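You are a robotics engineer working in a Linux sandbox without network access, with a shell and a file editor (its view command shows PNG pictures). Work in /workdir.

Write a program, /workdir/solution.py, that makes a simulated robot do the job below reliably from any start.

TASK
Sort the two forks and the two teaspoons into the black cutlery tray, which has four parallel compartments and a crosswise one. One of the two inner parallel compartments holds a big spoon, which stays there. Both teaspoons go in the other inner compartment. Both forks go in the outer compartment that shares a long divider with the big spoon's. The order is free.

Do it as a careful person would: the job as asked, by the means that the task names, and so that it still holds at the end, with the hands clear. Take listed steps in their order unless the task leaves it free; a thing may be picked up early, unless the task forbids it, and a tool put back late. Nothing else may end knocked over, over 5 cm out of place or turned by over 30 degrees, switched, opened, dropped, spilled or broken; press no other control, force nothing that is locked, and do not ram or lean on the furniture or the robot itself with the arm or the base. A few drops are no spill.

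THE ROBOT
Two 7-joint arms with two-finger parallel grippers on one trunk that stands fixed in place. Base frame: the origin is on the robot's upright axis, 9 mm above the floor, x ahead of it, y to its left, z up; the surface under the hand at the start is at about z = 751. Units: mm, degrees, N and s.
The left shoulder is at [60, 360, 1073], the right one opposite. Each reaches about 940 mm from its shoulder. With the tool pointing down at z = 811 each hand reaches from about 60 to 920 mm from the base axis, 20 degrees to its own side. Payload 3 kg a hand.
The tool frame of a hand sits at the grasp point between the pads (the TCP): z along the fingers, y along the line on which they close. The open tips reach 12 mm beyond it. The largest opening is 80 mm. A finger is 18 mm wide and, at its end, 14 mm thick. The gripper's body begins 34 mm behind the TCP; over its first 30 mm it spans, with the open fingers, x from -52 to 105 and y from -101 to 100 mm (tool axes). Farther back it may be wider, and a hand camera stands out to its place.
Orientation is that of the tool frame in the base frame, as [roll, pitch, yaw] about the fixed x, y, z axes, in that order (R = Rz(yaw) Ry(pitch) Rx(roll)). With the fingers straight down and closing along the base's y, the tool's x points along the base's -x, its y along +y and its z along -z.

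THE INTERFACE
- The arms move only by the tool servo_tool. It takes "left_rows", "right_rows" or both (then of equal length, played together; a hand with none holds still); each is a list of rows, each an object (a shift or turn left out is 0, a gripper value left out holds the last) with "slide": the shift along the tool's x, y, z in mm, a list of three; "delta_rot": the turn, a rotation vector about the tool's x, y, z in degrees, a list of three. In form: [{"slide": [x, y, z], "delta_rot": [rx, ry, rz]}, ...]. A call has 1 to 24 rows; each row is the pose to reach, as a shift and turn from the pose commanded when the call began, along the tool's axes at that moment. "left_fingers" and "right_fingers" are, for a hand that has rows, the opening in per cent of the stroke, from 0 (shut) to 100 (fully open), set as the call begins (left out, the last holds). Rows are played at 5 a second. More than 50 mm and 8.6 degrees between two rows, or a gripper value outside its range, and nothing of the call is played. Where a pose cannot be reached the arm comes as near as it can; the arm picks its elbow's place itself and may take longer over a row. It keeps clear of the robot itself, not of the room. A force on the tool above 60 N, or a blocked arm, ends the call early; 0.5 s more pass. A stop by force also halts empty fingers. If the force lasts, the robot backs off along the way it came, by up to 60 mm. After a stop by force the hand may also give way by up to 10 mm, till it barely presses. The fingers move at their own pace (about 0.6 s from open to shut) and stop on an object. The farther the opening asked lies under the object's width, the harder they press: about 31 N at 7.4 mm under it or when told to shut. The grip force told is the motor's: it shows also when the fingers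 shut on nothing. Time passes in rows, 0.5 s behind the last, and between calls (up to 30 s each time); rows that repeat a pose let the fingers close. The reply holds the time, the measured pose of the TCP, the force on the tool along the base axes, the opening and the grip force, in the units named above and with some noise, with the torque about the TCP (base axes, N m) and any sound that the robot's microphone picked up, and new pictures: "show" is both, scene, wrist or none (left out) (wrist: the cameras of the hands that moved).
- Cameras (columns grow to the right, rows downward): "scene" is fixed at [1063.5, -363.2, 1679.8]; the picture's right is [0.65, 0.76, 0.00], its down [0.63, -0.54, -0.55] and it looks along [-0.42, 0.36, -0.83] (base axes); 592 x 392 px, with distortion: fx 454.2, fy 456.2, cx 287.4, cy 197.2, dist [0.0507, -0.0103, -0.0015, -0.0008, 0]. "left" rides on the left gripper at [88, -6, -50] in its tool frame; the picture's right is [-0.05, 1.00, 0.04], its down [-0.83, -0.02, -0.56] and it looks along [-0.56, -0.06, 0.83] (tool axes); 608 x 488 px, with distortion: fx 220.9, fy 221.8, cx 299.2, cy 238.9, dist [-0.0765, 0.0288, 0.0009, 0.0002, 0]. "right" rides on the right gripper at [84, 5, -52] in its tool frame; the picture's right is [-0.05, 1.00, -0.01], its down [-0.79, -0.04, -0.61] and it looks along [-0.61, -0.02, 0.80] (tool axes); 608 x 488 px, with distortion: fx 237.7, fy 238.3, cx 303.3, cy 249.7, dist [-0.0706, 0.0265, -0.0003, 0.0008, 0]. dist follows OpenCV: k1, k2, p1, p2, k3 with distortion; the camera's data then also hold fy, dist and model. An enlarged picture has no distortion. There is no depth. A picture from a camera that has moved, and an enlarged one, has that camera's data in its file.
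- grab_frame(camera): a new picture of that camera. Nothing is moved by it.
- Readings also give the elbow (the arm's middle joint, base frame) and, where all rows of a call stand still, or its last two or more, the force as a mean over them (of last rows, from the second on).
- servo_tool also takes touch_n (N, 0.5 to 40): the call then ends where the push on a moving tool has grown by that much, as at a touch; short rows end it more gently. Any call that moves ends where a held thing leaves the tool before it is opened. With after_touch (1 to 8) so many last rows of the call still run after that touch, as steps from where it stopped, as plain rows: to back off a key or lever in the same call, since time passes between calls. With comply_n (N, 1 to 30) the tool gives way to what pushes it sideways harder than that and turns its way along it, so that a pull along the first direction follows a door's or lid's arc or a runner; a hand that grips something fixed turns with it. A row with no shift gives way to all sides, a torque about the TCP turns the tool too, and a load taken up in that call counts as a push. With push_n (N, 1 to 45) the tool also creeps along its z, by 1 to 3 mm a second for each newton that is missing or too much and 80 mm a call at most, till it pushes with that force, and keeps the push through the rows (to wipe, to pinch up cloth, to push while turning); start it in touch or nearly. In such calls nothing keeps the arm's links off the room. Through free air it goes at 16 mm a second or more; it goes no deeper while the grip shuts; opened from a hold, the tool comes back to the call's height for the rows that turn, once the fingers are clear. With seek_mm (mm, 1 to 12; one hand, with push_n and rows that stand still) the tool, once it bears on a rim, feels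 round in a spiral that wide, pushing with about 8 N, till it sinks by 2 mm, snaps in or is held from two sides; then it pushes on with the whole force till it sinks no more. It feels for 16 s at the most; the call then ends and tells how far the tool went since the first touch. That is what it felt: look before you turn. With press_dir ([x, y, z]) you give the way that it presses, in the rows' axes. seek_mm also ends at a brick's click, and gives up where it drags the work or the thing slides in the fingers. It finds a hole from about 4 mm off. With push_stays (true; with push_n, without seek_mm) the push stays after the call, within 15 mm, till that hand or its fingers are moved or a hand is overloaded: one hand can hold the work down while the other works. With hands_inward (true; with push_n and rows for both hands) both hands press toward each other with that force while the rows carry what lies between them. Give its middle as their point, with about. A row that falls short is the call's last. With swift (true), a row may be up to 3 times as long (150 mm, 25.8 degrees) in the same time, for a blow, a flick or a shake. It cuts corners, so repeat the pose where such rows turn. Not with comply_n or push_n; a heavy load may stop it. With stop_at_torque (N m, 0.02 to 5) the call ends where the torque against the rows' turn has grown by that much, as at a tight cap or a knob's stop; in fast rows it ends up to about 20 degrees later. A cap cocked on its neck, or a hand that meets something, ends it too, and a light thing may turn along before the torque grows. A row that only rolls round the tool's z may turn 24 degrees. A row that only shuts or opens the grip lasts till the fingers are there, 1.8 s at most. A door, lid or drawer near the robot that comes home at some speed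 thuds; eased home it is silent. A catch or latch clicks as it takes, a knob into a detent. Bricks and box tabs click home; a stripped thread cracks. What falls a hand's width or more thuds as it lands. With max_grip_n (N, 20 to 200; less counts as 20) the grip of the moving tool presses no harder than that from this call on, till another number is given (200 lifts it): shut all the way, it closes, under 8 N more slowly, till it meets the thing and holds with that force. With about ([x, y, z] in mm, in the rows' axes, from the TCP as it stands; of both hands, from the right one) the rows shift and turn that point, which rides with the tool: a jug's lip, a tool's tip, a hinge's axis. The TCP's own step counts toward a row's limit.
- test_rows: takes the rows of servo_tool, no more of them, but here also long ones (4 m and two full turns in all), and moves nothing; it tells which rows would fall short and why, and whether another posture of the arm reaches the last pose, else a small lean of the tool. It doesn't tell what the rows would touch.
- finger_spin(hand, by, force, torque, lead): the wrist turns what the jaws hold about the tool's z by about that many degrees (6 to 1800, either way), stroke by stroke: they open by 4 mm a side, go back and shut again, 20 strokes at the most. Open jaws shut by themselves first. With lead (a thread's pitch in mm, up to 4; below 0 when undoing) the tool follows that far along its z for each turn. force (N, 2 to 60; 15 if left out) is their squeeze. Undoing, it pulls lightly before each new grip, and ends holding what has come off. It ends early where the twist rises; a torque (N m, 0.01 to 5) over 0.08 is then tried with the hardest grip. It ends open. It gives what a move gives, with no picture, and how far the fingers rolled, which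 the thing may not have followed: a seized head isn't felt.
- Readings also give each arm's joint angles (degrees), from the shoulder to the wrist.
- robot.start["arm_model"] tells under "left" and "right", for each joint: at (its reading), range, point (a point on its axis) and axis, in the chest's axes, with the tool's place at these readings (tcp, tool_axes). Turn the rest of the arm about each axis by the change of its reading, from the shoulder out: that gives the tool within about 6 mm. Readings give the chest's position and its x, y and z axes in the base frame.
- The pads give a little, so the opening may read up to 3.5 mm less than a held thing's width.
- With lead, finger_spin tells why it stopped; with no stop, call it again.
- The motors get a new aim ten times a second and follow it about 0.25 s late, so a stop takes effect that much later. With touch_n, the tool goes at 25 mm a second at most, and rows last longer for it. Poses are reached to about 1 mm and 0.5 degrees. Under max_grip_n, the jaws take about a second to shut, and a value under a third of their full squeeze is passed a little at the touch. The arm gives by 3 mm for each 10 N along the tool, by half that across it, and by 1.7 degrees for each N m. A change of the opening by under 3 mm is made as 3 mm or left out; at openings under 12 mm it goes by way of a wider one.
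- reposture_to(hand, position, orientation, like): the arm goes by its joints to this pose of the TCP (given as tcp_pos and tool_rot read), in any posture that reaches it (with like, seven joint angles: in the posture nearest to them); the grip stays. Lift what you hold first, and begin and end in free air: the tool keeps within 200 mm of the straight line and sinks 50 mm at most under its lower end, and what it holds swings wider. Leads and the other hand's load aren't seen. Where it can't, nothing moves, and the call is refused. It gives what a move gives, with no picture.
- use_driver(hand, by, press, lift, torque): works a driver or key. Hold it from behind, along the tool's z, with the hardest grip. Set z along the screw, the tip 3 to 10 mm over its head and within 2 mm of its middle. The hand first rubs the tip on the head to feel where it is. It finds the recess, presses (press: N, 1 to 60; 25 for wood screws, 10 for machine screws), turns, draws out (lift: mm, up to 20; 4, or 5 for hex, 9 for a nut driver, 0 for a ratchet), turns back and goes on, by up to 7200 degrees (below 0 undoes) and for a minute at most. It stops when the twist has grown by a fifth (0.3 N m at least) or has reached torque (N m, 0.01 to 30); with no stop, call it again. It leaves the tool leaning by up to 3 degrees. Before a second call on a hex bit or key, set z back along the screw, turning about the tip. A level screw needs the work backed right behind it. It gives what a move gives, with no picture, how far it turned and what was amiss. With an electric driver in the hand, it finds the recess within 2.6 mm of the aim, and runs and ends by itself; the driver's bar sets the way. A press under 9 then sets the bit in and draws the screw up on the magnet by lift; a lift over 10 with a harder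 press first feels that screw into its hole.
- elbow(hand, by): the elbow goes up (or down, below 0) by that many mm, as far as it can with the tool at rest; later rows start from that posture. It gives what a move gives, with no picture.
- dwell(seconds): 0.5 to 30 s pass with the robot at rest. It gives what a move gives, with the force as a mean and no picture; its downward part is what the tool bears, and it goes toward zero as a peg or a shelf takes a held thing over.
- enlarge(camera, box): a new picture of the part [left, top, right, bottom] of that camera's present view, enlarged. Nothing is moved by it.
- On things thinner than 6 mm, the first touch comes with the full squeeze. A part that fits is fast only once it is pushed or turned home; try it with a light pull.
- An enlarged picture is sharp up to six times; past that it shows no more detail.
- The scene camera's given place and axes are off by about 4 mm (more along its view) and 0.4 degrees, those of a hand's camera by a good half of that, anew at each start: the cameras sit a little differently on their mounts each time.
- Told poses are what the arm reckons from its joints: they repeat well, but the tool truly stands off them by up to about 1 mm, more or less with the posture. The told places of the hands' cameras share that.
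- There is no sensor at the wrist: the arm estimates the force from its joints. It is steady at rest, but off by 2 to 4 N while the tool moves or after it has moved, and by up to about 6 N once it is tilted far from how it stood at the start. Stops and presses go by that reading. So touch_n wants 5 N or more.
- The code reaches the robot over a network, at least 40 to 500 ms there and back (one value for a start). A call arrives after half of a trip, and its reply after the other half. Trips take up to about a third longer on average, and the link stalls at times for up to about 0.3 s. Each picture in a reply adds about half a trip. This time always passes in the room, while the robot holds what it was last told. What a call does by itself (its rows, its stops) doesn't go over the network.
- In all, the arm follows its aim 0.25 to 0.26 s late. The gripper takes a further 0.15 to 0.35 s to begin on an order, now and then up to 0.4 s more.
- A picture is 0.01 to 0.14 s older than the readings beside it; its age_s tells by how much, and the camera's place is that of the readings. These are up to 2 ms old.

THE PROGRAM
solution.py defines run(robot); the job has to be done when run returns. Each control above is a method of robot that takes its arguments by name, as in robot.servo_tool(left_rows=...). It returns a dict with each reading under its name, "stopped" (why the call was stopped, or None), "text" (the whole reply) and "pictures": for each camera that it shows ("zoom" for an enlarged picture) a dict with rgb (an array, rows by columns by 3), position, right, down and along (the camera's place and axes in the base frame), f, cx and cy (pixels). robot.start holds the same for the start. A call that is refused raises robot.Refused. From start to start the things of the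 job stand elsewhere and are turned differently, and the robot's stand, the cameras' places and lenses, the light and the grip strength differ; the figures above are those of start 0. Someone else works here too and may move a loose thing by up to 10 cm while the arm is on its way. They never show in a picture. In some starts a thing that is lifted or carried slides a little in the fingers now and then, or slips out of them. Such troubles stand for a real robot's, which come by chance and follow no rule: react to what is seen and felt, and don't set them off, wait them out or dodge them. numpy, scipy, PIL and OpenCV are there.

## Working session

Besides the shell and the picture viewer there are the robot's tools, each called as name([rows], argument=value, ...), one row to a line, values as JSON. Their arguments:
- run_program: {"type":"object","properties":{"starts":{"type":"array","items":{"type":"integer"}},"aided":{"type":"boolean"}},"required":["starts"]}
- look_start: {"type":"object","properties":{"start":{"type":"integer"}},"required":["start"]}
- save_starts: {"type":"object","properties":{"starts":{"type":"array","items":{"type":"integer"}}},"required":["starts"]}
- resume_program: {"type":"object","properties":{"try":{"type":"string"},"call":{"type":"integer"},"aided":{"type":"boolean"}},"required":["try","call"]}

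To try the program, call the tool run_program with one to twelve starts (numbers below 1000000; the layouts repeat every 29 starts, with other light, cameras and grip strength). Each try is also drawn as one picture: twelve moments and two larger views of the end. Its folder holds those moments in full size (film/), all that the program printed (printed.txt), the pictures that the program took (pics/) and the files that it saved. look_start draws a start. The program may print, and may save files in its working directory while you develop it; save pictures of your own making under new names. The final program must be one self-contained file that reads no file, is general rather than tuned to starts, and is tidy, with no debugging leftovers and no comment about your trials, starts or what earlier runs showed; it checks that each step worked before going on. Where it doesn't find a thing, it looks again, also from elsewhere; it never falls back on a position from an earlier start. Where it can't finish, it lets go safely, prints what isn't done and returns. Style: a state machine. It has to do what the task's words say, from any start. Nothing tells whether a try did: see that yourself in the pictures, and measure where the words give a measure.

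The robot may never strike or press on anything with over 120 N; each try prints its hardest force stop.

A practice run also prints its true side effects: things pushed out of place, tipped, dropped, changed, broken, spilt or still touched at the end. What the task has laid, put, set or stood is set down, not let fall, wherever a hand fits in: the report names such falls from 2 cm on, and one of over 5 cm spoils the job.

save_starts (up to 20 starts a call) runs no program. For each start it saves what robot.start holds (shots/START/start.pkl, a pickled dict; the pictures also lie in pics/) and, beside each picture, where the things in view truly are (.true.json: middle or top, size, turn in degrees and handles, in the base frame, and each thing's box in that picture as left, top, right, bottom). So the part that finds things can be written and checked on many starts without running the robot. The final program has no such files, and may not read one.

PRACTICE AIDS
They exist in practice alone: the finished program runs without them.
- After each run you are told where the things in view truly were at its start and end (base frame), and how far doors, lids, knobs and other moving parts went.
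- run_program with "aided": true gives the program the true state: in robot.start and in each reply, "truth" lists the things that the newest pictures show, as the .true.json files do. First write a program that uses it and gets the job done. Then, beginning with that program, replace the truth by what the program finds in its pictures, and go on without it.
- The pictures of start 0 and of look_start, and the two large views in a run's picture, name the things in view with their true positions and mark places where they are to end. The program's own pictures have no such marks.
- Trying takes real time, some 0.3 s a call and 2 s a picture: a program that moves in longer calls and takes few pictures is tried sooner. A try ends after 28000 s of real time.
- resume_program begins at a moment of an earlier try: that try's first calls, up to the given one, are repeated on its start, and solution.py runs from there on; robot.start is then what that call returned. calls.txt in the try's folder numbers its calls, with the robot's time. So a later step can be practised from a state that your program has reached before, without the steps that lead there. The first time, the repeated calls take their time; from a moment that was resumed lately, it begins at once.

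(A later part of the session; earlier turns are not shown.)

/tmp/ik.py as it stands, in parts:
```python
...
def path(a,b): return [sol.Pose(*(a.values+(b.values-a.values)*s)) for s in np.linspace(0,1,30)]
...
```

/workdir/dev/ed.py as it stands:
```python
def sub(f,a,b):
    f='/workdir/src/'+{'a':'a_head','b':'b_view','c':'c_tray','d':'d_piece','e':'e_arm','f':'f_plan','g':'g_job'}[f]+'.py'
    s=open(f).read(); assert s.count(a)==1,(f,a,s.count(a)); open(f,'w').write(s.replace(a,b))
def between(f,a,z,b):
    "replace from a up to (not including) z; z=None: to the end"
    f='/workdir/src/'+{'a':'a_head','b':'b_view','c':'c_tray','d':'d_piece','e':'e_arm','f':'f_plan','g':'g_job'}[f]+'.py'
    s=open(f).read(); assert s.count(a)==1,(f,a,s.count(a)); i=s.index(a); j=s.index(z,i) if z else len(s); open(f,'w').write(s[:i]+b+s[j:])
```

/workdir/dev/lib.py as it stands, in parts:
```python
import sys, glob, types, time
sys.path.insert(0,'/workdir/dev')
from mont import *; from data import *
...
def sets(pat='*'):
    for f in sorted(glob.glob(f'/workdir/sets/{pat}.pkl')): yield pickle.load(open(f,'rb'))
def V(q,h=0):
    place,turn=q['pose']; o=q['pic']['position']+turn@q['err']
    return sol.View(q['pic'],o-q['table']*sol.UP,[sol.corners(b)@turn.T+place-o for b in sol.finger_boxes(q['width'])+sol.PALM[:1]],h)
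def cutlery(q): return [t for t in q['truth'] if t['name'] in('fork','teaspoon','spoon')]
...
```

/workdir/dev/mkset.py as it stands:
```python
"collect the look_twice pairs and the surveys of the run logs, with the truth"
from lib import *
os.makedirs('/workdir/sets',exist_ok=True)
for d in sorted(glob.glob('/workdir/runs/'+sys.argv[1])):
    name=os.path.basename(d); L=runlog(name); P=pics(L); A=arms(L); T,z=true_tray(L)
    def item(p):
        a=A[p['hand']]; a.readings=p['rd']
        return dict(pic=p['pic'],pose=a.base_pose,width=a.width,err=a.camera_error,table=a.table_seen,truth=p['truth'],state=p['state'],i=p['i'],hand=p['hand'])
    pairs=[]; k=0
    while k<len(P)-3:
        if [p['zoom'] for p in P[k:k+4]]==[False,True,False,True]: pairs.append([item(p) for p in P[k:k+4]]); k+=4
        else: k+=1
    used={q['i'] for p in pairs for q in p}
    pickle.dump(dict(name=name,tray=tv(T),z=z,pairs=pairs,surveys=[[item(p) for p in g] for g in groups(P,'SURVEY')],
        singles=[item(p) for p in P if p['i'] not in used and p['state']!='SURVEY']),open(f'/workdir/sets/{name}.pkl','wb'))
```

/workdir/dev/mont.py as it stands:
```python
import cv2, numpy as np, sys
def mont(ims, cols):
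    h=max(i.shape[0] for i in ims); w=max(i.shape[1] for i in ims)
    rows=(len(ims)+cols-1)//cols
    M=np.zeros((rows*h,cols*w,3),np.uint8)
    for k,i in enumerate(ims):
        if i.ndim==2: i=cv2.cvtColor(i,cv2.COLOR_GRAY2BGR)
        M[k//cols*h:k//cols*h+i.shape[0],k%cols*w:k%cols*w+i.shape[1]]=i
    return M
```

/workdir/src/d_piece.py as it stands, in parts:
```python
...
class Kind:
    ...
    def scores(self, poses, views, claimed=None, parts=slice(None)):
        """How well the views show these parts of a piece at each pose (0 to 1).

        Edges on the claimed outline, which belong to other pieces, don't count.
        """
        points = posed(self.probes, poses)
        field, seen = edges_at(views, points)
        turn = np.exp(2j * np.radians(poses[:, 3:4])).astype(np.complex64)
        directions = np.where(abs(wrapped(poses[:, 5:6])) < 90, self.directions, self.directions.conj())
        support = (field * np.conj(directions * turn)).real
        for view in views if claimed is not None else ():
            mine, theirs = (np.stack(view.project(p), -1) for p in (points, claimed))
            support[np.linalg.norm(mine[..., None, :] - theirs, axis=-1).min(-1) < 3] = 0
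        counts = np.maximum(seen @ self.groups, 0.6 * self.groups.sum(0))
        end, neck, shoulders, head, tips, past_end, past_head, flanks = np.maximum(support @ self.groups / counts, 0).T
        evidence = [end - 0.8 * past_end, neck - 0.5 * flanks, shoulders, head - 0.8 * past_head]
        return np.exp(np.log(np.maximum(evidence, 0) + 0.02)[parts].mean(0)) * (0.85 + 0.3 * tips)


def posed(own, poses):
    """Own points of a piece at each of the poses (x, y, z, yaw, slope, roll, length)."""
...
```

run_program(starts=[29,30,32,34,35,36,39,40,42,46], aided=true)

```text
start 29: the program did not end by itself; ended at 554 s after 220 calls; force stops 0; side effects: teaspoon was dropped, not set down; picture: runs/013_start29/film.png
truly, at the start (base frame, mm): fork middle [700.0, 213.0, 763.0], turned -174.0 degrees; cutlery tray top [647.0, 58.0, 755.0], turned -92.0 degrees; fork middle [730.0, 486.0, 763.0], turned -14.0 degrees; teaspoon middle [719.0, -264.0, 758.0], turned -176.0 degrees; cutlery tray top [643.0, -88.0, 755.0], turned -92.0 degrees; teaspoon middle [592.0, -408.0, 758.0], turned 138.0 degrees; cutlery tray middle [679.0, -53.0, 777.0], turned -92.0 degrees; spoon middle [645.0, -15.0, 764.0], turned -2.0 degrees; bowl of chopped crab stick middle [886.0, 225.0, 788.0], turned -89.0 degrees
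truly, at the end (base frame, mm): fork middle [665.0, 61.0, 764.0], turned 4.0 degrees; cutlery tray top [647.0, 58.0, 755.0], turned -92.0 degrees; fork middle [643.0, 59.0, 771.0], turned -14.0 degrees; teaspoon middle [650.0, -90.0, 763.0], turned 3.0 degrees; cutlery tray top [643.0, -88.0, 755.0], turned -92.0 degrees; teaspoon middle [625.0, -243.0, 786.0], turned -71.0 degrees; black caviar jar lid middle [761.0, -419.0, 756.0], turned -49.0 degrees

start 30: the program ran to its end; ended at 1022 s after 483 calls; force stops 0; side effects: teaspoon was dropped, not set down; picture: runs/013_start30/film.png
truly, at the start (base frame, mm): fork middle [654.0, 214.0, 767.0], turned -8.0 degrees; cutlery tray top [533.0, -90.0, 760.0], turned 1.0 degrees; fork middle [669.0, 333.0, 767.0], turned -129.0 degrees; teaspoon middle [641.0, -408.0, 762.0], turned 128.0 degrees; cutlery tray top [674.0, -89.0, 760.0], turned 1.0 degrees; teaspoon middle [474.0, -451.0, 762.0], turned 97.0 degrees; spoon middle [604.0, -89.0, 768.0], turned 91.0 degrees; cutlery tray middle [639.0, -55.0, 782.0], turned 1.0 degrees; red caviar jar lid middle [767.0, -324.0, 760.0], turned -96.0 degrees; black caviar jar lid middle [739.0, -413.0, 760.0], turned -88.0 degrees; opened jar of black caviar middle [810.0, -469.0, 782.0], turned -141.0 degrees; bowl of chopped crab stick middle [879.0, 266.0, 792.0], turned -109.0 degrees; opened jar of red caviar middle [925.0, -354.0, 782.0], turned -117.0 degrees
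truly, at the end (base frame, mm): fork middle [533.0, -83.0, 771.0], turned -90.0 degrees; cutlery tray top [533.0, -90.0, 760.0], turned 0.0 degrees; fork middle [524.0, -84.0, 774.0], turned -85.0 degrees; teaspoon middle [606.0, -151.0, 768.0], turned -114.0 degrees; cutlery tray top [674.0, -89.0, 760.0], turned 0.0 degrees; teaspoon middle [670.0, -90.0, 767.0], turned 92.0 degrees; black caviar jar lid middle [739.0, -413.0, 760.0], turned -88.0 degrees; opened jar of black caviar middle [810.0, -469.0, 782.0], turned -141.0 degrees; red caviar jar lid middle [767.0, -324.0, 760.0], turned -96.0 degrees
truly, parts that move: kitchen scale tare button slides from 0 (shut) to 2 (open) mm: -0 at the start, -0 to -0 on the way, -0 at the end
Not done: 1 teaspoon(s) not sorted into the tray.
ST iagc<LOST>T iagc<LOST>T iagcdT iagc<LOST>T iagcdT iagc<LOST>T i i i iagc<LOST>T iagcdT i i i ST i ST i i i ST i i iagi i i ST i i i i i i i i i SF

start 32: the program did not end by itself; ended at 320 s after 156 calls; force stops 0; side effects: teaspoon was dropped, not set down; picture: runs/013_start32/film.png
truly, at the start (base frame, mm): fork middle [777.0, 272.0, 769.0], turned -22.0 degrees; cutlery tray top [742.0, -69.0, 763.0], turned 80.0 degrees; fork middle [763.0, 526.0, 769.0], turned -58.0 degrees; teaspoon middle [707.0, -202.0, 766.0], turned -107.0 degrees; cutlery tray top [765.0, 64.0, 763.0], turned 80.0 degrees; teaspoon middle [637.0, -369.0, 766.0], turned -161.0 degrees; spoon middle [753.0, -2.0, 772.0], turned 170.0 degrees; cutlery tray middle [728.0, 36.0, 783.0], turned 80.0 degrees; red caviar jar lid middle [845.0, -192.0, 764.0], turned -128.0 degrees; black caviar jar lid middle [868.0, -319.0, 764.0], turned -80.0 degrees
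truly, at the end (base frame, mm): fork middle [740.0, 149.0, 771.0], turned -3.0 degrees; cutlery tray top [741.0, -67.0, 763.0], turned 80.0 degrees; fork middle [763.0, 526.0, 769.0], turned -58.0 degrees; teaspoon middle [707.0, -202.0, 766.0], turned -107.0 degrees; cutlery tray top [765.0, 66.0, 763.0], turned 80.0 degrees; teaspoon middle [710.0, -43.0, 770.0], turned 177.0 degrees; cutlery tray middle [728.0, 38.0, 783.0], turned 80.0 degrees; spoon middle [753.0, 0.0, 772.0], turned 170.0 degrees; large square mould middle [1039.0, 60.0, 785.0], turned -89.0 degrees; red caviar jar lid middle [845.0, -192.0, 764.0], turned -128.0 degrees; layered salad portion middle [1040.0, 60.0, 775.0]

start 34: the program ran to its end; ended at 435 s after 198 calls; force stops 0; side effects: teaspoon was dropped, not set down; picture: runs/013_start34/film.png
truly, at the start (base frame, mm): fork middle [619.0, 386.0, 767.0], turned -152.0 degrees; cutlery tray top [553.0, 92.0, 761.0], turned -7.0 degrees; fork middle [534.0, 612.0, 767.0], turned 108.0 degrees; teaspoon middle [656.0, -184.0, 764.0], turned 24.0 degrees; cutlery tray top [691.0, 75.0, 761.0], turned -7.0 degrees; teaspoon middle [636.0, -459.0, 764.0], turned -100.0 degrees; spoon middle [622.0, 84.0, 770.0], turned 83.0 degrees; cutlery tray middle [660.0, 111.0, 783.0], turned -7.0 degrees; red caviar jar lid middle [800.0, -192.0, 761.0], turned -141.0 degrees
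truly, at the end (base frame, mm): fork middle [550.0, 98.0, 775.0], turned 81.0 degrees; cutlery tray top [551.0, 93.0, 761.0], turned -7.0 degrees; fork middle [554.0, 99.0, 771.0], turned 81.0 degrees; teaspoon middle [699.0, 25.0, 768.0], turned -97.0 degrees; cutlery tray top [689.0, 75.0, 761.0], turned -7.0 degrees; teaspoon middle [687.0, 70.0, 768.0], turned -98.0 degrees; bowl of chopped egg middle [843.0, 547.0, 793.0], turned -109.0 degrees
ST iagc<LOST> iagc<LOST>T iagcdT iagc<LOST>T iagc<LOST>T iagiagcdT iagcdT F

start 35: the program ran to its end; ended at 639 s after 266 calls; force stops 0; side effects: none; picture: runs/013_start35/film.png
truly, at the start (base frame, mm): fork middle [740.0, 250.0, 762.0], turned 1.0 degrees; cutlery tray top [810.0, -34.0, 755.0], turned 176.0 degrees; fork middle [670.0, 351.0, 762.0], turned -159.0 degrees; teaspoon middle [761.0, -371.0, 758.0], turned 104.0 degrees; cutlery tray top [666.0, -25.0, 755.0], turned 176.0 degrees; teaspoon middle [658.0, -551.0, 758.0], turned -123.0 degrees; cutlery tray middle [700.0, -60.0, 777.0], turned 176.0 degrees; spoon middle [738.0, -29.0, 764.0], turned -94.0 degrees
truly, at the end (base frame, mm): fork middle [820.0, -31.0, 767.0], turned -95.0 degrees; cutlery tray top [816.0, -32.0, 755.0], turned 177.0 degrees; fork middle [817.0, -30.0, 771.0], turned -94.0 degrees; teaspoon middle [670.0, -26.0, 762.0], turned -95.0 degrees; cutlery tray top [672.0, -26.0, 755.0], turned 177.0 degrees; teaspoon middle [681.0, -72.0, 762.0], turned -108.0 degrees
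Not done: 1 teaspoon(s) not sorted into the tray.
ST iagi iagc<LOST>T iagcdT iagc<LOST>T iagcdT i iagc<LOST>T i iagc<REFIND_TRAY>cdT iagc<LOST>T iagcdT i F

start 36: the program ran to its end; ended at 670 s after 282 calls; force stops 0; side effects: none; picture: runs/013_start36/film.png
truly, at the start (base frame, mm): fork middle [665.0, 532.0, 776.0], turned 51.0 degrees; cutlery tray top [528.0, 87.0, 769.0], turned 6.0 degrees; fork middle [492.0, 544.0, 776.0], turned 103.0 degrees; teaspoon middle [642.0, -154.0, 772.0], turned 167.0 degrees; cutlery tray top [660.0, 102.0, 769.0], turned 6.0 degrees; teaspoon middle [736.0, -323.0, 772.0], turned 21.0 degrees; red caviar jar lid middle [802.0, -145.0, 769.0], turned -68.0 degrees; black caviar jar lid middle [842.0, -226.0, 769.0], turned -93.0 degrees; spoon middle [594.0, 94.0, 778.0], turned 96.0 degrees; cutlery tray middle [623.0, 133.0, 789.0], turned 6.0 degrees; opened jar of red caviar middle [973.0, -139.0, 792.0], turned -97.0 degrees; opened jar of black caviar middle [996.0, -239.0, 792.0], turned -91.0 degrees
truly, at the end (base frame, mm): fork middle [526.0, 90.0, 783.0], turned 96.0 degrees; cutlery tray top [525.0, 90.0, 769.0], turned 6.0 degrees; fork middle [524.0, 91.0, 780.0], turned 96.0 degrees; teaspoon middle [652.0, 101.0, 780.0], turned -98.0 degrees; cutlery tray top [657.0, 104.0, 769.0], turned 6.0 degrees; teaspoon middle [653.0, 102.0, 776.0], turned -96.0 degrees; bowl of chopped crab stick middle [817.0, 451.0, 801.0], turned -42.0 degrees
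ST iagc<LOST>T iagcdT iagi iagc<LOST>T iagcdT iagc<LOST>T iag<TURN_OVER><LOST>T iag<TURN_OVER>cdT iagc<LOST>T iagiagiagcdT F

start 39: the program ran to its end; ended at 1250 s after 511 calls; force stops 0; side effects: none; picture: runs/013_start39/film.png
truly, at the start (base frame, mm): fork middle [718.0, 227.0, 770.0], turned 25.0 degrees; cutlery tray top [632.0, 107.0, 764.0], turned -89.0 degrees; fork middle [596.0, 428.0, 770.0], turned 20.0 degrees; teaspoon middle [669.0, -250.0, 766.0], turned -148.0 degrees; cutlery tray top [634.0, -24.0, 764.0], turned -89.0 degrees; teaspoon middle [594.0, -428.0, 766.0], turned -27.0 degrees; spoon middle [633.0, 41.0, 772.0], turned 1.0 degrees; cutlery tray middle [667.0, 9.0, 786.0], turned -89.0 degrees; red caviar jar lid middle [803.0, -209.0, 764.0], turned -89.0 degrees
truly, at the end (base frame, mm): fork middle [653.0, 116.0, 765.0], turned -8.0 degrees; cutlery tray top [634.0, 116.0, 764.0], turned -90.0 degrees; fork middle [624.0, 117.0, 779.0], turned 9.0 degrees; teaspoon middle [633.0, -17.0, 771.0], turned -2.0 degrees; cutlery tray top [634.0, -15.0, 764.0], turned -90.0 degrees; teaspoon middle [634.0, -20.0, 774.0], turned -3.0 degrees; black caviar jar lid middle [804.0, -359.0, 764.0], turned -93.0 degrees
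truly, parts that move: kitchen scale tare button slides from 0 (shut) to 2 (open) mm: -0 at the start, -0 to -0 on the way, -0 at the end
Not done: 1 fork(s) not sorted into the tray.
Not done: 1 teaspoon(s) not sorted into the tray.
ST iagc<LOST>T iagi iagc<LOST>T i iagiagc<LOST>T iagc<LOST>T i i i i iagcdT i<SLIDE>T iagcdT i i iagcdT ST i ST i i i i ST i i ST i i i i i i i i SF

start 40: the program ran to its end; ended at 605 s after 243 calls; force stops 0; side effects: none; picture: runs/013_start40/film.png
truly, at the start (base frame, mm): fork middle [635.0, 296.0, 765.0], turned 1.0 degrees; cutlery tray top [586.0, 180.0, 757.0], turned -80.0 degrees; fork middle [645.0, 651.0, 765.0], turned -85.0 degrees; teaspoon middle [684.0, -96.0, 760.0], turned 20.0 degrees; cutlery tray top [608.0, 52.0, 757.0], turned -80.0 degrees; teaspoon middle [669.0, -285.0, 760.0], turned -55.0 degrees; cutlery tray middle [634.0, 90.0, 777.0], turned -80.0 degrees; spoon middle [597.0, 116.0, 766.0], turned 10.0 degrees; red caviar jar lid middle [800.0, -183.0, 758.0], turned -138.0 degrees
truly, at the end (base frame, mm): fork middle [587.0, 194.0, 769.0], turned 7.0 degrees; cutlery tray top [585.0, 173.0, 757.0], turned -80.0 degrees; fork middle [594.0, 170.0, 769.0], turned 4.0 degrees; teaspoon middle [610.0, 48.0, 764.0], turned 8.0 degrees; cutlery tray top [608.0, 46.0, 757.0], turned -80.0 degrees; teaspoon middle [610.0, 49.0, 768.0], turned 12.0 degrees
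ST iagc<LOST>T i<SLIDE>T iagcdT iagc<LOST>T i<SLIDE>T iagiagcdT iagc<LOST>T iagcdT iaiagc<LOST>T F

start 42: the program ran to its end; ended at 495 s after 190 calls; force stops 0; side effects: none; picture: runs/013_start42/film.png
truly, at the start (base frame, mm): fork middle [678.0, 284.0, 764.0], turned -2.0 degrees; cutlery tray top [823.0, 34.0, 757.0], turned 179.0 degrees; fork middle [616.0, 404.0, 764.0], turned 136.0 degrees; teaspoon middle [640.0, -297.0, 760.0], turned 108.0 degrees; cutlery tray top [681.0, 35.0, 757.0], turned 179.0 degrees; teaspoon middle [705.0, -412.0, 760.0], turned -169.0 degrees; cutlery tray middle [716.0, 4.0, 779.0], turned 179.0 degrees; red caviar jar lid middle [833.0, -233.0, 757.0], turned -85.0 degrees; spoon middle [752.0, 34.0, 766.0], turned -91.0 degrees; black caviar jar lid middle [853.0, -374.0, 757.0], turned -96.0 degrees
truly, at the end (base frame, mm): fork middle [807.0, 48.0, 768.0], turned 92.0 degrees; cutlery tray top [823.0, 35.0, 757.0], turned 179.0 degrees; fork middle [835.0, 48.0, 768.0], turned 89.0 degrees; teaspoon middle [675.0, 35.0, 768.0], turned -91.0 degrees; cutlery tray top [681.0, 37.0, 757.0], turned 179.0 degrees; teaspoon middle [678.0, 36.0, 764.0], turned -91.0 degrees
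ST iagc<LOST>T iagc<LOST>T iagcdT iagc<LOST>T iagc<LOST>T iagcdT iagcdT F

start 46: the program ran to its end; ended at 1201 s after 475 calls; force stops 0; side effects: teaspoon was dropped, not set down; picture: runs/013_start46/film.png
truly, at the start (base frame, mm): fork middle [711.0, 302.0, 765.0], turned 99.0 degrees; cutlery tray top [604.0, -35.0, 759.0], turned -4.0 degrees; fork middle [588.0, 470.0, 765.0], turned -158.0 degrees; teaspoon middle [586.0, -286.0, 762.0], turned -113.0 degrees; cutlery tray top [741.0, -45.0, 759.0], turned -4.0 degrees; teaspoon middle [717.0, -457.0, 762.0], turned 131.0 degrees; spoon middle [672.0, -40.0, 768.0], turned 86.0 degrees; cutlery tray middle [709.0, -11.0, 782.0], turned -4.0 degrees; bowl of chopped crab stick middle [831.0, 333.0, 792.0], turned -48.0 degrees; black caviar jar lid middle [808.0, -350.0, 760.0], turned -63.0 degrees
truly, at the end (base frame, mm): fork middle [620.0, -32.0, 774.0], turned 84.0 degrees; cutlery tray top [603.0, -35.0, 759.0], turned -4.0 degrees; fork middle [612.0, -28.0, 770.0], turned 85.0 degrees; teaspoon middle [741.0, -38.0, 767.0], turned -96.0 degrees; cutlery tray top [740.0, -45.0, 759.0], turned -4.0 degrees; teaspoon middle [605.0, -54.0, 767.0], turned 108.0 degrees; bowl of chopped egg middle [832.0, 518.0, 792.0], turned -143.0 degrees; black caviar jar lid middle [808.0, -350.0, 760.0], turned -63.0 degrees; bowl of chopped crab stick middle [831.0, 333.0, 792.0], turned -48.0 degrees
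Not done: 1 fork(s) not sorted into the tray.
Not done: 1 teaspoon(s) not sorted into the tray.
ST iagc<LOST>T iagcdT iagc<LOST>T iagcdT iagc<LOST>T i iag<TURN_OVER>c<LOST>T iagcdT iagi ST i ST i i i ST i i i i ST i i i i i i i i i SF
```

```bash
cd /workdir; for s in 29 32; do ls runs/013_start$s; cat runs/013_start$s/printed.txt | tail -5; tail -4 runs/013_start$s/calls.txt | cut -c1-200; done; for s in 30 34 35 36 39 40 42 46; do echo == $s; grep -A3 " LOST" runs/013_start$s/trace.txt | grep "TRUE\|found" | cut -c1-260; grep -c "left the tool" runs/013_start$s/trace.txt; done
```

```text
calls.txt
film
film.png
pics
printed.txt
solution.py
217 550.0 s servo_tool
218 550.5 s grab_frame
219 553.0 s servo_tool
220 553.6 s grab_frame
calls.txt
film
film.png
pics
printed.txt
solution.py
153 318.0 s enlarge
154 319.6 s servo_tool
155 319.6 s grab_frame
156 319.8 s enlarge
== 30
   TRUE fork [560, 104, 793] a -8.0 tilt 22
   found for(553,104,27 a-8 s-23 r3 L184 q0.68) big(602,-91,2 a90 s1 r-1 L194 q0.63) 10.7s
   TRUE fork [553, 102, 794] a -8.0 tilt 23
   found big(605,-89,3 a91 s1 r-0 L191 q0.66) for(547,106,27 a-10 s-19 r0 L185 q0.60) 9.4s
   TRUE fork [608, 27, 801] a -101.0 tilt 22
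   TRUE spoo [605, -98, 769] a 88.0 tilt 14
   found for(531,-83,4 a-90 s-1 r5 L178 q0.63) for(607,31,36 a-102 s-22 r-7 L185 q0.58) 10.9s
   TRUE teas [606, -152, 768] a -114.0 tilt 12
   found for(529,-80,7 a-88 s0 r1 L188 q0.59) tea(606,-152,4 a-112 s-12 r-4 L145 q0.50) tea(606,-85,33 a86 s-7 r204 L147 q0.43) 15.5s
   TRUE teas [584, -222, 797] a 32.0 tilt 35
   found for(528,-80,8 a-88 s-1 r1 L187 q0.58) big(609,-97,6 a87 s3 r-42 L191 q0.49) 15.2s
1
== 34
   TRUE fork [616, 386, 767] a -147.0 tilt 0
   TRUE fork [524, 341, 767] a 69.0 tilt 0
   TRUE fork [618, 389, 767] a -147.0 tilt 0
   TRUE fork [569, 211, 807] a 100.0 tilt 2
   found big(622,81,2 a83 s0 r-0 L192 q0.71) 11.1s
   TRUE teas [641, -124, 764] a -17.0 tilt 18
   found big(621,82,4 a83 s-0 r-0 L191 q0.55) for(554,97,6 a81 s-1 r0 L182 q0.53) 13.0s
   TRUE teas [697, 25, 768] a -91.0 tilt 0
   found tea(696,25,7 a-91 s1 r-6 L139 q0.66) big(621,83,5 a83 s0 r-2 L191 q0.61) for(554,96,7 a80 s0 r-1 L184 q0.53) 12.0s
0
== 35
   TRUE fork [792, 59, 791] a -85.0 tilt 22
   found big(739,-29,5 a-94 s2 r-2 L190 q0.79) for(792,64,32 a-85 s-20 r2 L206 q0.64) 10.4s
   TRUE teas [709, -143, 789] a -156.0 tilt 24
   found for(816,-31,3 a-96 s1 r-1 L207 q0.80) big(740,-31,3 a-94 s0 r-13 L190 q0.65) tea(707,-144,33 a-157 s25 r-5 L140 q0.56) 11.0s
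   TRUE teas [665, -173, 796] a -98.0 tilt 36
   found for(817,-31,1 a-95 s1 r-1 L208 q0.80) big(740,-30,1 a-93 s-1 r-11 L190 q0.65) tea(670,-25,-7 a-88 s8 r144 L149 q0.55) tea(666,-169,35 a-97 s-39 r-3 L146 q0.50) 11.0s
   TRUE fork [762, 57, 795] a -112.0 tilt 18
   TRUE spoo [741, -29, 764] a -93.0 tilt 3
   found for(820,-29,4 a-96 s2 r-1 L208 q0.86) for(766,63,30 a-112 s-16 r7 L210 q0.60) tea(685,-75,11 a-103 s-5 r31 L137 q0.48) big(741,-28,5 a-93 s-0 r-1 L190 q0.47) tea(676,-26,1 a-92 s4 r44 L143 q0.42) 12.2s
0
== 36
   TRUE fork [518, 218, 816] a 97.0 tilt 8
   found big(593,92,2 a96 s-0 r-0 L191 q0.73) for(519,215,43 a97 s-10 r3 L179 q0.69) 13.1s
   TRUE fork [607, 266, 819] a 77.0 tilt 6
   found for(525,85,5 a96 s0 r-0 L181 q0.68) big(593,93,2 a97 s0 r0 L193 q0.61) 13.5s
   TRUE teas [663, -14, 797] a 85.0 tilt 159
   found tea(663,-15,27 a85 s-21 r180 L141 q0.65) big(594,94,4 a97 s-1 r-1 L191 q0.61) for(528,87,9 a96 s1 r-2 L183 q0.48) 12.5s
   TRUE teas [658, -8, 794] a 75.0 tilt 162
   found tea(658,-8,26 a75 s-17 r179 L140 q0.66) big(594,94,2 a97 s-0 r-1 L192 q0.60) for(528,87,8 a96 s1 r-2 L183 q0.46) 11.6s
   TRUE teas [661, -86, 772] a 168.0 tilt 13
   found big(593,94,4 a97 s-1 r2 L191 q0.66) tea(657,110,6 a-83 s1 r-15 L140 q0.56) for(527,87,9 a96 s1 r-1 L183 q0.45) 10.8s
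2
== 39
   TRUE fork [651, 109, 766] a -6.0 tilt 175
   found big(633,42,4 a1 s0 r-0 L190 q0.63) for(650,109,3 a-6 s5 r186 L202 q0.61) 13.0s
   TRUE teas [598, -156, 766] a -7.0 tilt 5
   found for(648,113,0 a-7 s6 r178 L204 q0.62) big(635,43,-2 a-2 s-2 r-24 L197 q0.60) 12.9s
   TRUE fork [651, 112, 766] a -7.0 tilt 175
   TRUE teas [571, -176, 766] a 2.0 tilt 13
   TRUE cutl [667, 12, 786] a -89.0 tilt 0
   TRUE teas [616, -108, 772] a 2.0 tilt 28
   found big(635,45,-3 a-2 s-2 r-25 L198 q0.62) for(649,115,1 a-6 s4 r184 L203 q0.59) tea(615,-106,4 a2 s0 r-26 L140 q0.58) 13.8s
0
== 40
   TRUE teas [645, -21, 764] a 14.0 tilt 0
   found big(600,115,-2 a7 s-2 r-18 L198 q0.62) tea(645,-22,5 a15 s3 r7 L141 q0.61) 12.1s
   TRUE teas [617, -3, 764] a 0.0 tilt 18
   found tea(611,47,7 a7 s-0 r14 L140 q0.65) big(597,112,5 a10 s1 r-1 L190 q0.59) tea(618,-3,8 a1 s2 r18 L141 q0.50) 12.3s
   TRUE fork [610, 234, 804] a -84.0 tilt 2
   found tea(609,48,10 a12 s3 r-4 L141 q0.68) big(595,111,3 a10 s1 r3 L191 q0.65) 10.8s
   TRUE fork [587, 194, 769] a 7.0 tilt 0
   TRUE fork [594, 170, 769] a 4.0 tilt 0
   found tea(610,51,8 a11 s2 r-5 L142 q0.70) big(596,113,3 a9 s2 r2 L192 q0.67) for(593,172,5 a4 s1 r-6 L207 q0.62) for(587,196,4 a7 s-0 r9 L206 q0.59) 12.6s
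0
== 42
   TRUE fork [677, 287, 764] a 0.0 tilt 0
   TRUE fork [760, 209, 794] a 119.0 tilt 25
   found big(751,34,5 a-90 s1 r-1 L190 q0.83) 11.3s
   TRUE fork [692, 114, 796] a 94.0 tilt 19
   found big(751,34,4 a-90 s1 r-1 L190 q0.84) for(692,114,36 a94 s21 r3 L191 q0.68) 12.0s
   TRUE fork [807, 47, 768] a 92.0 tilt 0
   TRUE fork [835, 46, 768] a 89.0 tilt 0
   found big(751,34,5 a-90 s1 r-1 L190 q0.83) for(833,44,7 a89 s1 r2 L190 q0.82) for(806,45,7 a92 s-0 r-1 L190 q0.79) 14.3s
   TRUE teas [738, -194, 760] a -171.0 tilt 5
   found for(833,45,4 a89 s-0 r2 L190 q0.84) big(751,35,1 a-91 s1 r-2 L192 q0.76) for(806,46,1 a92 s-1 r0 L192 q0.76) 11.6s
0
== 46
   TRUE fork [611, 53, 798] a 102.0 tilt 19
   found big(673,-41,1 a86 s-0 r-0 L194 q0.60) for(612,57,38 a103 s17 r4 L174 q0.47) 9.3s
   TRUE teas [716, -111, 794] a -147.0 tilt 20
   found tea(713,-111,34 a-147 s19 r-1 L139 q0.66) big(671,-39,3 a86 s0 r-1 L192 q0.58) for(601,-35,4 a85 s1 r-1 L192 q0.57) 10.8s
   TRUE teas [797, -242, 763] a -150.0 tilt 176
   found tea(739,-37,3 a-96 s0 r-3 L140 q0.74) big(670,-39,3 a86 s0 r-1 L192 q0.66) for(601,-35,5 a85 s1 r-2 L192 q0.58) 12.0s
   TRUE fork [611, -36, 770] a 84.0 tilt 0
   TRUE teas [630, -9, 799] a 160.0 tilt 35
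   found tea(742,-38,4 a-96 s1 r-1 L140 q0.82) big(673,-40,3 a86 s0 r0 L192 q0.58) for(613,-36,6 a84 s-0 r-3 L190 q0.50) 9.6s
0
```

```bash
cd /workdir && free -m; dmesg 2>/dev/null | tail -5; cat /sys/fs/cgroup/memory.max /sys/fs/cgroup/memory.events /sys/fs/cgroup/memory.peak 2>/dev/null; ls -la --time-style=full-iso runs/013_start*/calls.txt | awk '{print $7,$9}'; ls -la runs/013_start30/log.pkl; df -h /workdir | tail -1; tail -22 runs/013_start29/calls.txt | tr '\n' ';'
```

```text
               total        used        free      shared  buff/cache   available
Mem:            3983         317        3703          13         171        3665
Swap:              0           0           0
00:00:00.000000000 runs/013_start29/calls.txt
00:00:00.000000000 runs/013_start30/calls.txt
00:00:00.000000000 runs/013_start32/calls.txt
00:00:00.000000000 runs/013_start34/calls.txt
00:00:00.000000000 runs/013_start35/calls.txt
00:00:00.000000000 runs/013_start36/calls.txt
00:00:00.000000000 runs/013_start39/calls.txt
00:00:00.000000000 runs/013_start40/calls.txt
00:00:00.000000000 runs/013_start42/calls.txt
00:00:00.000000000 runs/013_start46/calls.txt
-rw-r--r-- 1 agent agent 224632466 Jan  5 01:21 runs/013_start30/log.pkl
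/dev/vda        252G  9.8G   72G  13% /
199 515.2 s servo_tool;200 515.6 s grab_frame;201 519.1 s servo_tool;202 519.5 s grab_frame;203 523.0 s servo_tool;204 523.5 s grab_frame;205 526.8 s servo_tool;206 527.3 s grab_frame;207 529.8 s servo_tool;208 530.3 s grab_frame;209 535.0 s servo_tool;210 535.5 s grab_frame;211 538.5 s servo_tool;212 539.0 s grab_frame;213 542.4 s servo_tool;214 542.9 s grab_frame;215 546.3 s servo_tool;216 546.9 s grab_frame;217 550.0 s servo_tool;218 550.5 s grab_frame;219 553.0 s servo_tool;220 553.6 s grab_frame;
```

```bash
cd /workdir && cat > /tmp/ed4.py <<'EOF'
import sys; sys.path.insert(0,'/workdir/dev')
from ed import *
sub('d','''        points = posed(self.probes, poses)
        field, seen''','''        if len(poses) > 400:
            return np.concatenate([self.scores(half, views, claimed, parts)
                                   for half in np.array_split(poses, 2)])
        points = posed(self.probes, poses)
        field, seen''')
EOF
python /tmp/ed4.py; export OMP_NUM_THREADS=1 OPENBLAS_NUM_THREADS=1; python dev/replay.py 013_start42 12; rm -rf runs/013_start29 runs/013_start32; cd dev; python mkset.py '01[23]*'; cd ..; du -sh sets runs; python - <<'EOF'
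import sys; sys.path.insert(0,'/workdir/dev')
from lib import *
S=next(sets('013_start42'))
print([V(q).grey.shape for q in S['surveys'][0][:3]],[V(q).grey.shape for q in S['pairs'][0]],[V(q).grey.shape for q in S['pairs'][1]],[q['pic']['rgb'].shape for q in S['pairs'][0]],[round(q['pic']['f']) for q in S['pairs'][0]+S['pairs'][1]])
EOF
```

```text
base [84, 84]
SURVEY [316, 139] 7.3
CHECK_TRAY [203, 139] 8.0
CHOOSE [139, 139] 0.0
INSPECT [225, 166] 2.8
PLAN [166, 166] 2.0
APPROACH [166, 166] 0.1
GRASP [166, 166] 0.0
CARRY [166, 166] 0.0
CARRY [166, 166] 0.0
CARRY [166, 166] 0.0
LOST [166, 166] 0.0
CHECK_TRAY [204, 166] 7.8
3.8G	sets
6.0G	runs
[(1000, 634), (1000, 634), (1000, 634)] [(979, 901), (927, 804), (979, 901), (921, 900)] [(917, 964), (754, 822), (917, 964), (823, 778)] [(488, 608, 3), (486, 608, 3), (488, 608, 3), (486, 608, 3)] [261, 342, 261, 348, 261, 428, 261, 437]
```

```bash
cd /workdir && cat > dev/tr.sh <<'EOF'
#!/bin/bash
# trace of a run between two call numbers, without the weak finds
awk -v a=$2 -v b=$3 '{buf=buf $0 "\n"} /^[0-9]/{if($1>=a&&$1<=b)printf "%s",buf; buf=""}' /workdir/runs/$1/trace.txt | sed -E 's/[a-z]{3}\([^)]* q0\.[0-3][0-9]\) //g; s/ \([0-9]+s\)$//; s/ tray [-0-9. ]+ n/ n/' | grep -v "CHOOSE\|found  \|APPROACH\|AIM\|found [0-9.]*s$" | cut -c1-240
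EOF
chmod +x dev/tr.sh; dev/tr.sh 013_start30 125 260
```

```text
   TRUE fork [531, -86, 888] a -89.0 tilt 2
   # 129 STOP touch [[531.6, -88.9, 784.7]]
126 SET_DOWN l 
   TRUE fork [529, -82, 775] a -88.0 tilt 1
   found for(533,-76,11 a-91 s0 r-7 L192 q0.56) big(607,-96,14 a86 s-0 r-33 L185 q0.52) 10.2s
131 CHECK_TRAY l  n[2, 0]
   found tea(473,-452,-0 a98 s-0 r-7 L137 q0.55) tea(642,-409,-1 a129 s0 r-2 L140 q0.48) 2.1s
   found tea(641,-409,-1 a129 s0 r-1 L141 q0.63) 0.6s
137 INSPECT r tea(641,-409,-1 a129 s0 r-1 L140 q0.63)
144 PLAN r c1.6 [641 -408 14 -51 0 0] o24 True lane 1
   # 148 STOP touch [[640.6, -408.1, 767.5]]
146 GRASP r w4.8 odd inf felt-seen -0.5
150 CARRY r hold 1,14,0,1 c2.5 [531 -89 16 -89 0 0] low22 w0.0
154 LOST r 
   TRUE teas [606, -152, 768] a -114.0 tilt 12
   found for(529,-80,7 a-88 s0 r1 L188 q0.59) tea(606,-152,4 a-112 s-12 r-4 L145 q0.50) tea(606,-85,33 a86 s-7 r204 L147 q0.43) 15.5s
154 CHECK_TRAY r  n[2, 0]
   found for(529,-80,9 a-87 s1 r3 L187 q0.54) tea(607,-151,10 a-111 s10 r161 L141 q0.45) 5.3s
160 INSPECT r tea(607,-151,10 a-111 s10 r161 L141 q0.45)
166 PLAN r 
   found for(529,-79,7 a-88 s0 r1 L187 q0.56) big(606,-97,3 a89 s-0 r-13 L191 q0.50) 5.1s
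166 INSPECT r 
   found tea(607,-94,32 a86 s-6 r211 L149 q0.46) 3.5s
172 INSPECT r 
   found tea(473,-448,-1 a97 s-1 r-5 L140 q0.50) 1.8s
   found tea(473,-450,-1 a97 s-0 r-1 L143 q0.55) 0.7s
   found tea(473,-450,-1 a97 s-0 r-2 L143 q0.55) 4.0s
178 INSPECT r tea(473,-450,-0 a97 s0 r-3 L143 q0.55)
184 PLAN r c1.4 [473 -449 14 97 0 0] o24 True lane 1
   # 188 STOP touch [[473.1, -448.8, 767.6]]
186 GRASP r w4.8 odd inf felt-seen -0.4
190 CARRY r hold 2,14,0,-1 c2.5 [531 -89 16 -89 0 0] low22 w0.0
194 LOST r 
   TRUE teas [584, -222, 797] a 32.0 tilt 35
   found for(528,-80,8 a-88 s-1 r1 L187 q0.58) big(609,-97,6 a87 s3 r-42 L191 q0.49) 15.2s
194 CHECK_TRAY r  n[2, 0]
   found tea(580,-222,34 a33 s-35 r12 L142 q0.56) 2.0s
200 INSPECT r tea(580,-222,34 a33 s-35 r12 L142 q0.56)
206 PLAN r c10.2 [547 -242 70 33 0 35] o24 False lane 1
208 GRASP r w7.8 odd inf felt-seen -0.4
211 CARRY r hold -52,8,-0,-1 c2.5 [674 -140 12 91 0 0] low18 w7.6
   TRUE fork [524, -85, 774] a -85.0 tilt 2
   TRUE teas [675, -91, 919] a 92.0 tilt 18
214 SET_DOWN r 
   TRUE teas [670, -90, 767] a 92.0 tilt 13
   found tea(672,-88,-3 a92 s2 r173 L143 q0.53) for(532,-78,5 a-91 s2 r-8 L197 q0.51) tea(606,-151,3 a-112 s-13 r-7 L146 q0.50) big(609,-97,6 a87 s2 r-42 L190 q0.47) 14.9s
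219 CHECK_TRAY r  n[2, 1]
   found tea(674,-88,-6 a90 s7 r199 L143 q0.52) big(608,-97,1 a88 s2 r-37 L192 q0.48) for(533,-79,6 a-90 s-1 r6 L193 q0.44) 4.9s
225 INSPECT r tea(674,-88,-6 a90 s7 r199 L143 q0.52)
231 PLAN r 
   found for(533,-81,6 a-90 s0 r-1 L185 q0.58) 5.3s
231 INSPECT r 
237 INSPECT r 
243 SURVEY l [(754.9, [0.1, 0.1, 2.3]), (755.3, [1.4, 2.1, 1.3])] n[2, 1]
```

```bash
cd /workdir && dev/tr.sh 013_start39 38 215 | grep -v "STOP touch" | cut -c1-200
```

```text
39 LOST l 
   TRUE fork [651, 109, 766] a -6.0 tilt 175
   found big(633,42,4 a1 s0 r-0 L190 q0.63) for(650,109,3 a-6 s5 r186 L202 q0.61) 13.0s
39 CHECK_TRAY l  n[1, 0]
   found big(633,42,4 a1 s1 r-0 L191 q0.77) for(649,109,3 a-6 s4 r180 L200 q0.69) 4.4s
45 INSPECT l for(649,109,3 a-6 s4 r180 L200 q0.69)
51 PLAN l c124.2 [626 110 23 -6 0 2] o12.5 True lane 3
54 GRASP l w12.0 odd 0.0 felt-seen 0.0
   found for(651,111,0 a-6 s5 r179 L206 q0.73) big(634,43,5 a1 s0 r2 L190 q0.65) 3.5s
59 INSPECT l for(651,111,0 a-6 s5 r179 L206 q0.73)
66 PLAN l 
   found tea(595,-430,-1 a-28 s0 r-3 L140 q0.69) tea(669,-251,-2 a-147 s0 r-0 L142 q0.62) 2.0s
   found tea(595,-430,-0 a-27 s0 r-3 L139 q0.73) 0.5s
66 INSPECT r tea(595,-430,-0 a-27 s0 r-3 L139 q0.73)
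73 PLAN r c2.2 [596 -430 14 153 0 0] o24 True lane 1
76 GRASP r w5.0 odd inf felt-seen -0.5
80 CARRY r 
84 LOST r 
   TRUE teas [598, -156, 766] a -7.0 tilt 5
   found for(648,113,0 a-7 s6 r178 L204 q0.62) big(635,43,-2 a-2 s-2 r-24 L197 q0.60) 12.9s
84 CHECK_TRAY r  n[1, 0]
   found for(651,111,1 a-6 s7 r180 L203 q0.72) big(635,42,4 a-1 s0 r-11 L188 q0.55) 4.0s
90 INSPECT l for(651,111,1 a-6 s7 r180 L203 q0.72)
98 PLAN l 
   found tea(670,-252,0 a-148 s0 r2 L140 q0.54) tea(600,-157,-0 a-8 s0 r2 L139 q0.53) 1.8s
   found tea(599,-157,-1 a-7 s-0 r5 L141 q0.57) 0.6s
   found tea(599,-157,-1 a-7 s1 r6 L141 q0.59) big(633,44,-2 a-1 s3 r-15 L192 q0.54) 3.1s
98 INSPECT r tea(599,-157,-0 a-7 s0 r5 L141 q0.57)
105 PLAN r c7.1 [600 -158 18 173 8 0] o14 False lane 1
108 GRASP r w13.6 odd inf felt-seen -0.5
   found tea(597,-154,-1 a-7 s0 r4 L139 q0.46) tea(668,-247,-2 a-147 s1 r4 L140 q0.43) 1.5s
   found tea(596,-154,-2 a-7 s-0 r4 L140 q0.58) 0.6s
   found tea(596,-154,-2 a-7 s-0 r4 L141 q0.58) 2.8s
109 INSPECT r tea(596,-154,-1 a-7 s0 r5 L140 q0.56)
116 PLAN r c12.9 [597 -157 18 -7 -8 0] o12.5 False lane 1
119 GRASP r w5.0 odd inf felt-seen -0.5
122 CARRY r 
126 LOST r 
   TRUE fork [651, 112, 766] a -7.0 tilt 175
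   TRUE teas [571, -176, 766] a 2.0 tilt 13
   TRUE cutl [667, 12, 786] a -89.0 tilt 0
   TRUE spoo [633, 44, 772] a 1.0 tilt 0
   found tea(570,-175,-2 a2 s-0 r-12 L141 q0.65) for(648,115,2 a-7 s7 r175 L205 q0.60) big(635,45,-3 a-2 s-2 r-27 L197 q0.60) 13.1s
126 CHECK_TRAY r  n[1, 0]
   found tea(570,-174,-0 a2 s0 r-8 L142 q0.54) tea(668,-247,-2 a-148 s0 r2 L139 q0.47) 1.9s
   found tea(570,-175,-1 a2 s0 r-9 L141 q0.52) 0.6s
   found tea(570,-174,-7 a3 s-5 r-9 L141 q0.56) 3.5s
133 INSPECT r tea(570,-175,-0 a2 s0 r-12 L140 q0.54)
139 PLAN r c4.8 [572 -174 17 182 8 0] o24 True lane 1
141 GRASP r w5.0 odd inf felt-seen -0.7
145 CARRY r 
149 LOST r 
   TRUE teas [616, -108, 772] a 2.0 tilt 28
   found big(635,45,-3 a-2 s-2 r-25 L198 q0.62) for(649,115,1 a-6 s4 r184 L203 q0.59) tea(615,-106,4 a2 s0 r-26 L140 q0.58) 13.8s
149 CHECK_TRAY r  n[1, 0]
   found for(651,113,-0 a-7 s5 r179 L205 q0.71) big(635,44,1 a1 s0 r-1 L193 q0.58) 3.7s
155 INSPECT l for(651,113,-0 a-7 s5 r179 L205 q0.71)
163 PLAN l 
   found tea(670,-252,0 a-148 s1 r1 L140 q0.57) 1.5s
   found tea(619,-110,8 a2 s-1 r-37 L137 q0.50) big(635,42,2 a0 s-4 r-17 L190 q0.43) 3.7s
163 INSPECT r tea(619,-110,8 a2 s-1 r-37 L137 q0.50)
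170 PLAN r 
   found tea(670,-251,0 a-148 s0 r1 L140 q0.52) 1.8s
170 INSPECT r 
   found tea(670,-251,2 a-148 s0 r1 L139 q0.57) 1.7s
   found tea(618,-110,6 a2 s1 r-30 L139 q0.54) big(637,42,1 a0 s-2 r-16 L194 q0.50) 3.9s
176 INSPECT r tea(618,-110,6 a2 s1 r-30 L139 q0.54)
182 PLAN r 
   found tea(670,-250,0 a-147 s0 r-1 L140 q0.62) 1.7s
   found tea(670,-250,-0 a-148 s0 r-2 L140 q0.67) 0.4s
   found tea(670,-250,-0 a-148 s0 r-3 L140 q0.67) 1.9s
182 INSPECT r tea(670,-250,-0 a-148 s0 r-3 L140 q0.67)
188 PLAN r c3.0 [669 -251 14 32 0 0] o24 True lane 1
190 GRASP r w5.0 odd inf felt-seen -0.4
194 CARRY r hold 2,14,0,1 c2.1 [634 -19 18 181 0 0] low23 w5.0
   TRUE teas [634, -19, 853] a -1.0 tilt 9
197 SET_DOWN r 
   TRUE teas [633, -19, 771] a -1.0 tilt 5
   TRUE teas [616, -105, 771] a 4.0 tilt 13
   TRUE spoo [634, 47, 772] a 1.0 tilt 0
   found tea(614,-104,1 a4 s1 r-12 L142 q0.61) big(636,48,-3 a-2 s-2 r-25 L198 q0.59) for(649,116,2 a-7 s6 r185 L205 q0.59) tea(633,-16,3 a-1 s1 r3 L140 q0.54) 13.0s
201 CHECK_TRAY r  n[1, 1]
   found tea(632,-17,6 a-2 s3 r-3 L137 q0.63) tea(615,-104,5 a3 s3 r-24 L138 q0.56) big(632,48,3 a-3 s0 r-28 L193 q0.46) 3.8s
207 INSPECT r tea(615,-104,5 a3 s3 r-24 L138 q0.56)
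213 PLAN r [661 -94 31 85 0 -12] by [-6. 20.  0.]
213 SLIDE r 
```

```bash
cd /workdir && dev/tr.sh 013_start46 130 262 | cut -c1-200; python - <<'EOF'
import sys; sys.path.insert(0,'/workdir/dev')
from lib import *
S=next(sets('013_start30')); print([t for t in cutlery(S['pairs'][-1][0])][:1] or cutlery(S['pairs'][5][0])[:1])
EOF
```

```text
133 CARRY r hold 2,14,0,1 c2.6 [741 -24 15 86 0 0] low22 w0.0
137 LOST r 
   TRUE teas [797, -242, 763] a -150.0 tilt 176
   found tea(739,-37,3 a-96 s0 r-3 L140 q0.74) big(670,-39,3 a86 s0 r-1 L192 q0.66) for(601,-35,5 a85 s1 r-2 L192 q0.58) 12.0s
137 CHECK_TRAY r  n[1, 1]
   found tea(796,-242,-3 a-157 s-0 r6 L135 q0.45) 1.5s
144 INSPECT r 
   found tea(797,-243,-4 a-151 s0 r-3 L137 q0.51) 1.7s
   found tea(800,-246,-3 a-153 s-1 r5 L142 q0.52) 0.7s
   found tea(795,-244,4 a-149 s-4 r173 L139 q0.58) 4.1s
150 INSPECT r tea(795,-244,4 a-149 s-4 r173 L139 q0.58)
156 PLAN r c12.6 [815 -232 18 31 -4 -4] o14 False lane 1
159 GRASP r w6.2 odd inf felt-seen -0.3
162 TURN_OVER l w4.6
174 CARRY l hold 4,14,0,1 c2.6 [741 -24 15 86 0 0] low22 w0.0
177 LOST l 
   TRUE fork [611, -36, 770] a 84.0 tilt 0
   TRUE teas [630, -9, 799] a 160.0 tilt 35
   found tea(742,-38,4 a-96 s1 r-1 L140 q0.82) big(673,-40,3 a86 s0 r0 L192 q0.58) for(613,-36,6 a84 s-0 r-3 L190 q0.50) 9.6s
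177 CHECK_TRAY l  n[1, 1]
   found for(712,300,-1 a99 s-1 r2 L185 q0.46) 1.8s
   found for(713,301,0 a99 s0 r4 L190 q0.54) 0.7s
   found for(713,301,1 a99 s-1 r4 L189 q0.54) 3.6s
184 INSPECT l for(713,301,0 a99 s0 r4 L190 q0.54)
190 PLAN l c19.6 [724 224 14 -81 0 6] o24 True lane 3
   # 194 STOP touch [[724.5, 223.6, 768.6]]
192 GRASP l w10.1 odd inf felt-seen 0.5
196 CARRY l hold -78,15,6,1 c1.8 [597 -111 19 -94 0 6] low23 w10.1
   TRUE fork [603, -31, 841] a 85.0 tilt 6
199 SET_DOWN l 
   TRUE fork [604, -31, 776] a 86.0 tilt 3
   TRUE fork [612, -28, 770] a 85.0 tilt 0
   TRUE teas [605, -54, 767] a 108.0 tilt 16
   found tea(742,-38,6 a-96 s1 r-0 L139 q0.79) big(673,-40,5 a86 s-0 r0 L191 q0.62) for(605,-31,13 a87 s-5 r2 L190 q0.55) 9.0s
203 CHECK_TRAY l  n[2, 1]
   found big(672,-39,4 a86 s0 r-3 L191 q0.76) for(604,-33,13 a87 s-3 r5 L190 q0.72) tea(742,-38,4 a-94 s-2 r-6 L139 q0.62) for(612,-29,8 a85 s1 r165 L197 q0.45) 5.8s
209 INSPECT r for(612,-29,8 a85 s1 r165 L197 q0.45)
217 PLAN r c22.1 [601 -110 28 85 4 -1] o12.5 False lane 3
219 GRASP r w12.0 odd 0.0 felt-seen -0.3
   TRUE fork [620, -32, 774] a 84.0 tilt 1
   found big(671,-38,3 a86 s1 r-3 L191 q0.73) for(619,-33,9 a85 s0 r1 L188 q0.67) tea(740,-37,4 a-96 s1 r-3 L140 q0.59) for(611,-28,4 a84 s-1 r-1 L187 q0.42) 5.8s
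223 INSPECT r 
230 SURVEY l [(754.6, [-1.4, 2.6, 2.6]), (754.4, [-0.5, -0.8, -0.7])] n[2, 1]
   found tea(742,-39,4 a-96 s0 r-2 L140 q0.80) big(673,-40,4 a86 s0 r1 L191 q0.64) for(631,-24,45 a85 s0 r4 L174 q0.42) 9.5s
254 CHECK_TRAY l  n[2, 1]
   found big(671,-38,3 a86 s1 r-3 L192 q0.75) tea(740,-37,4 a-97 s3 r-8 L142 q0.67) for(618,-33,10 a87 s2 r25 L189 q0.62) 4.6s
261 INSPECT r 
[{'name': 'fork', 'centre': [533.0, -83.0, 771.0], 'size': [185.0, 24.0, 23.0], 'yaw': -90.0, 'tilt': 0, 'foot_top_z': [760.0, 782.0], 'handles': [[533.0, -57.0, 767.0]]}]
```

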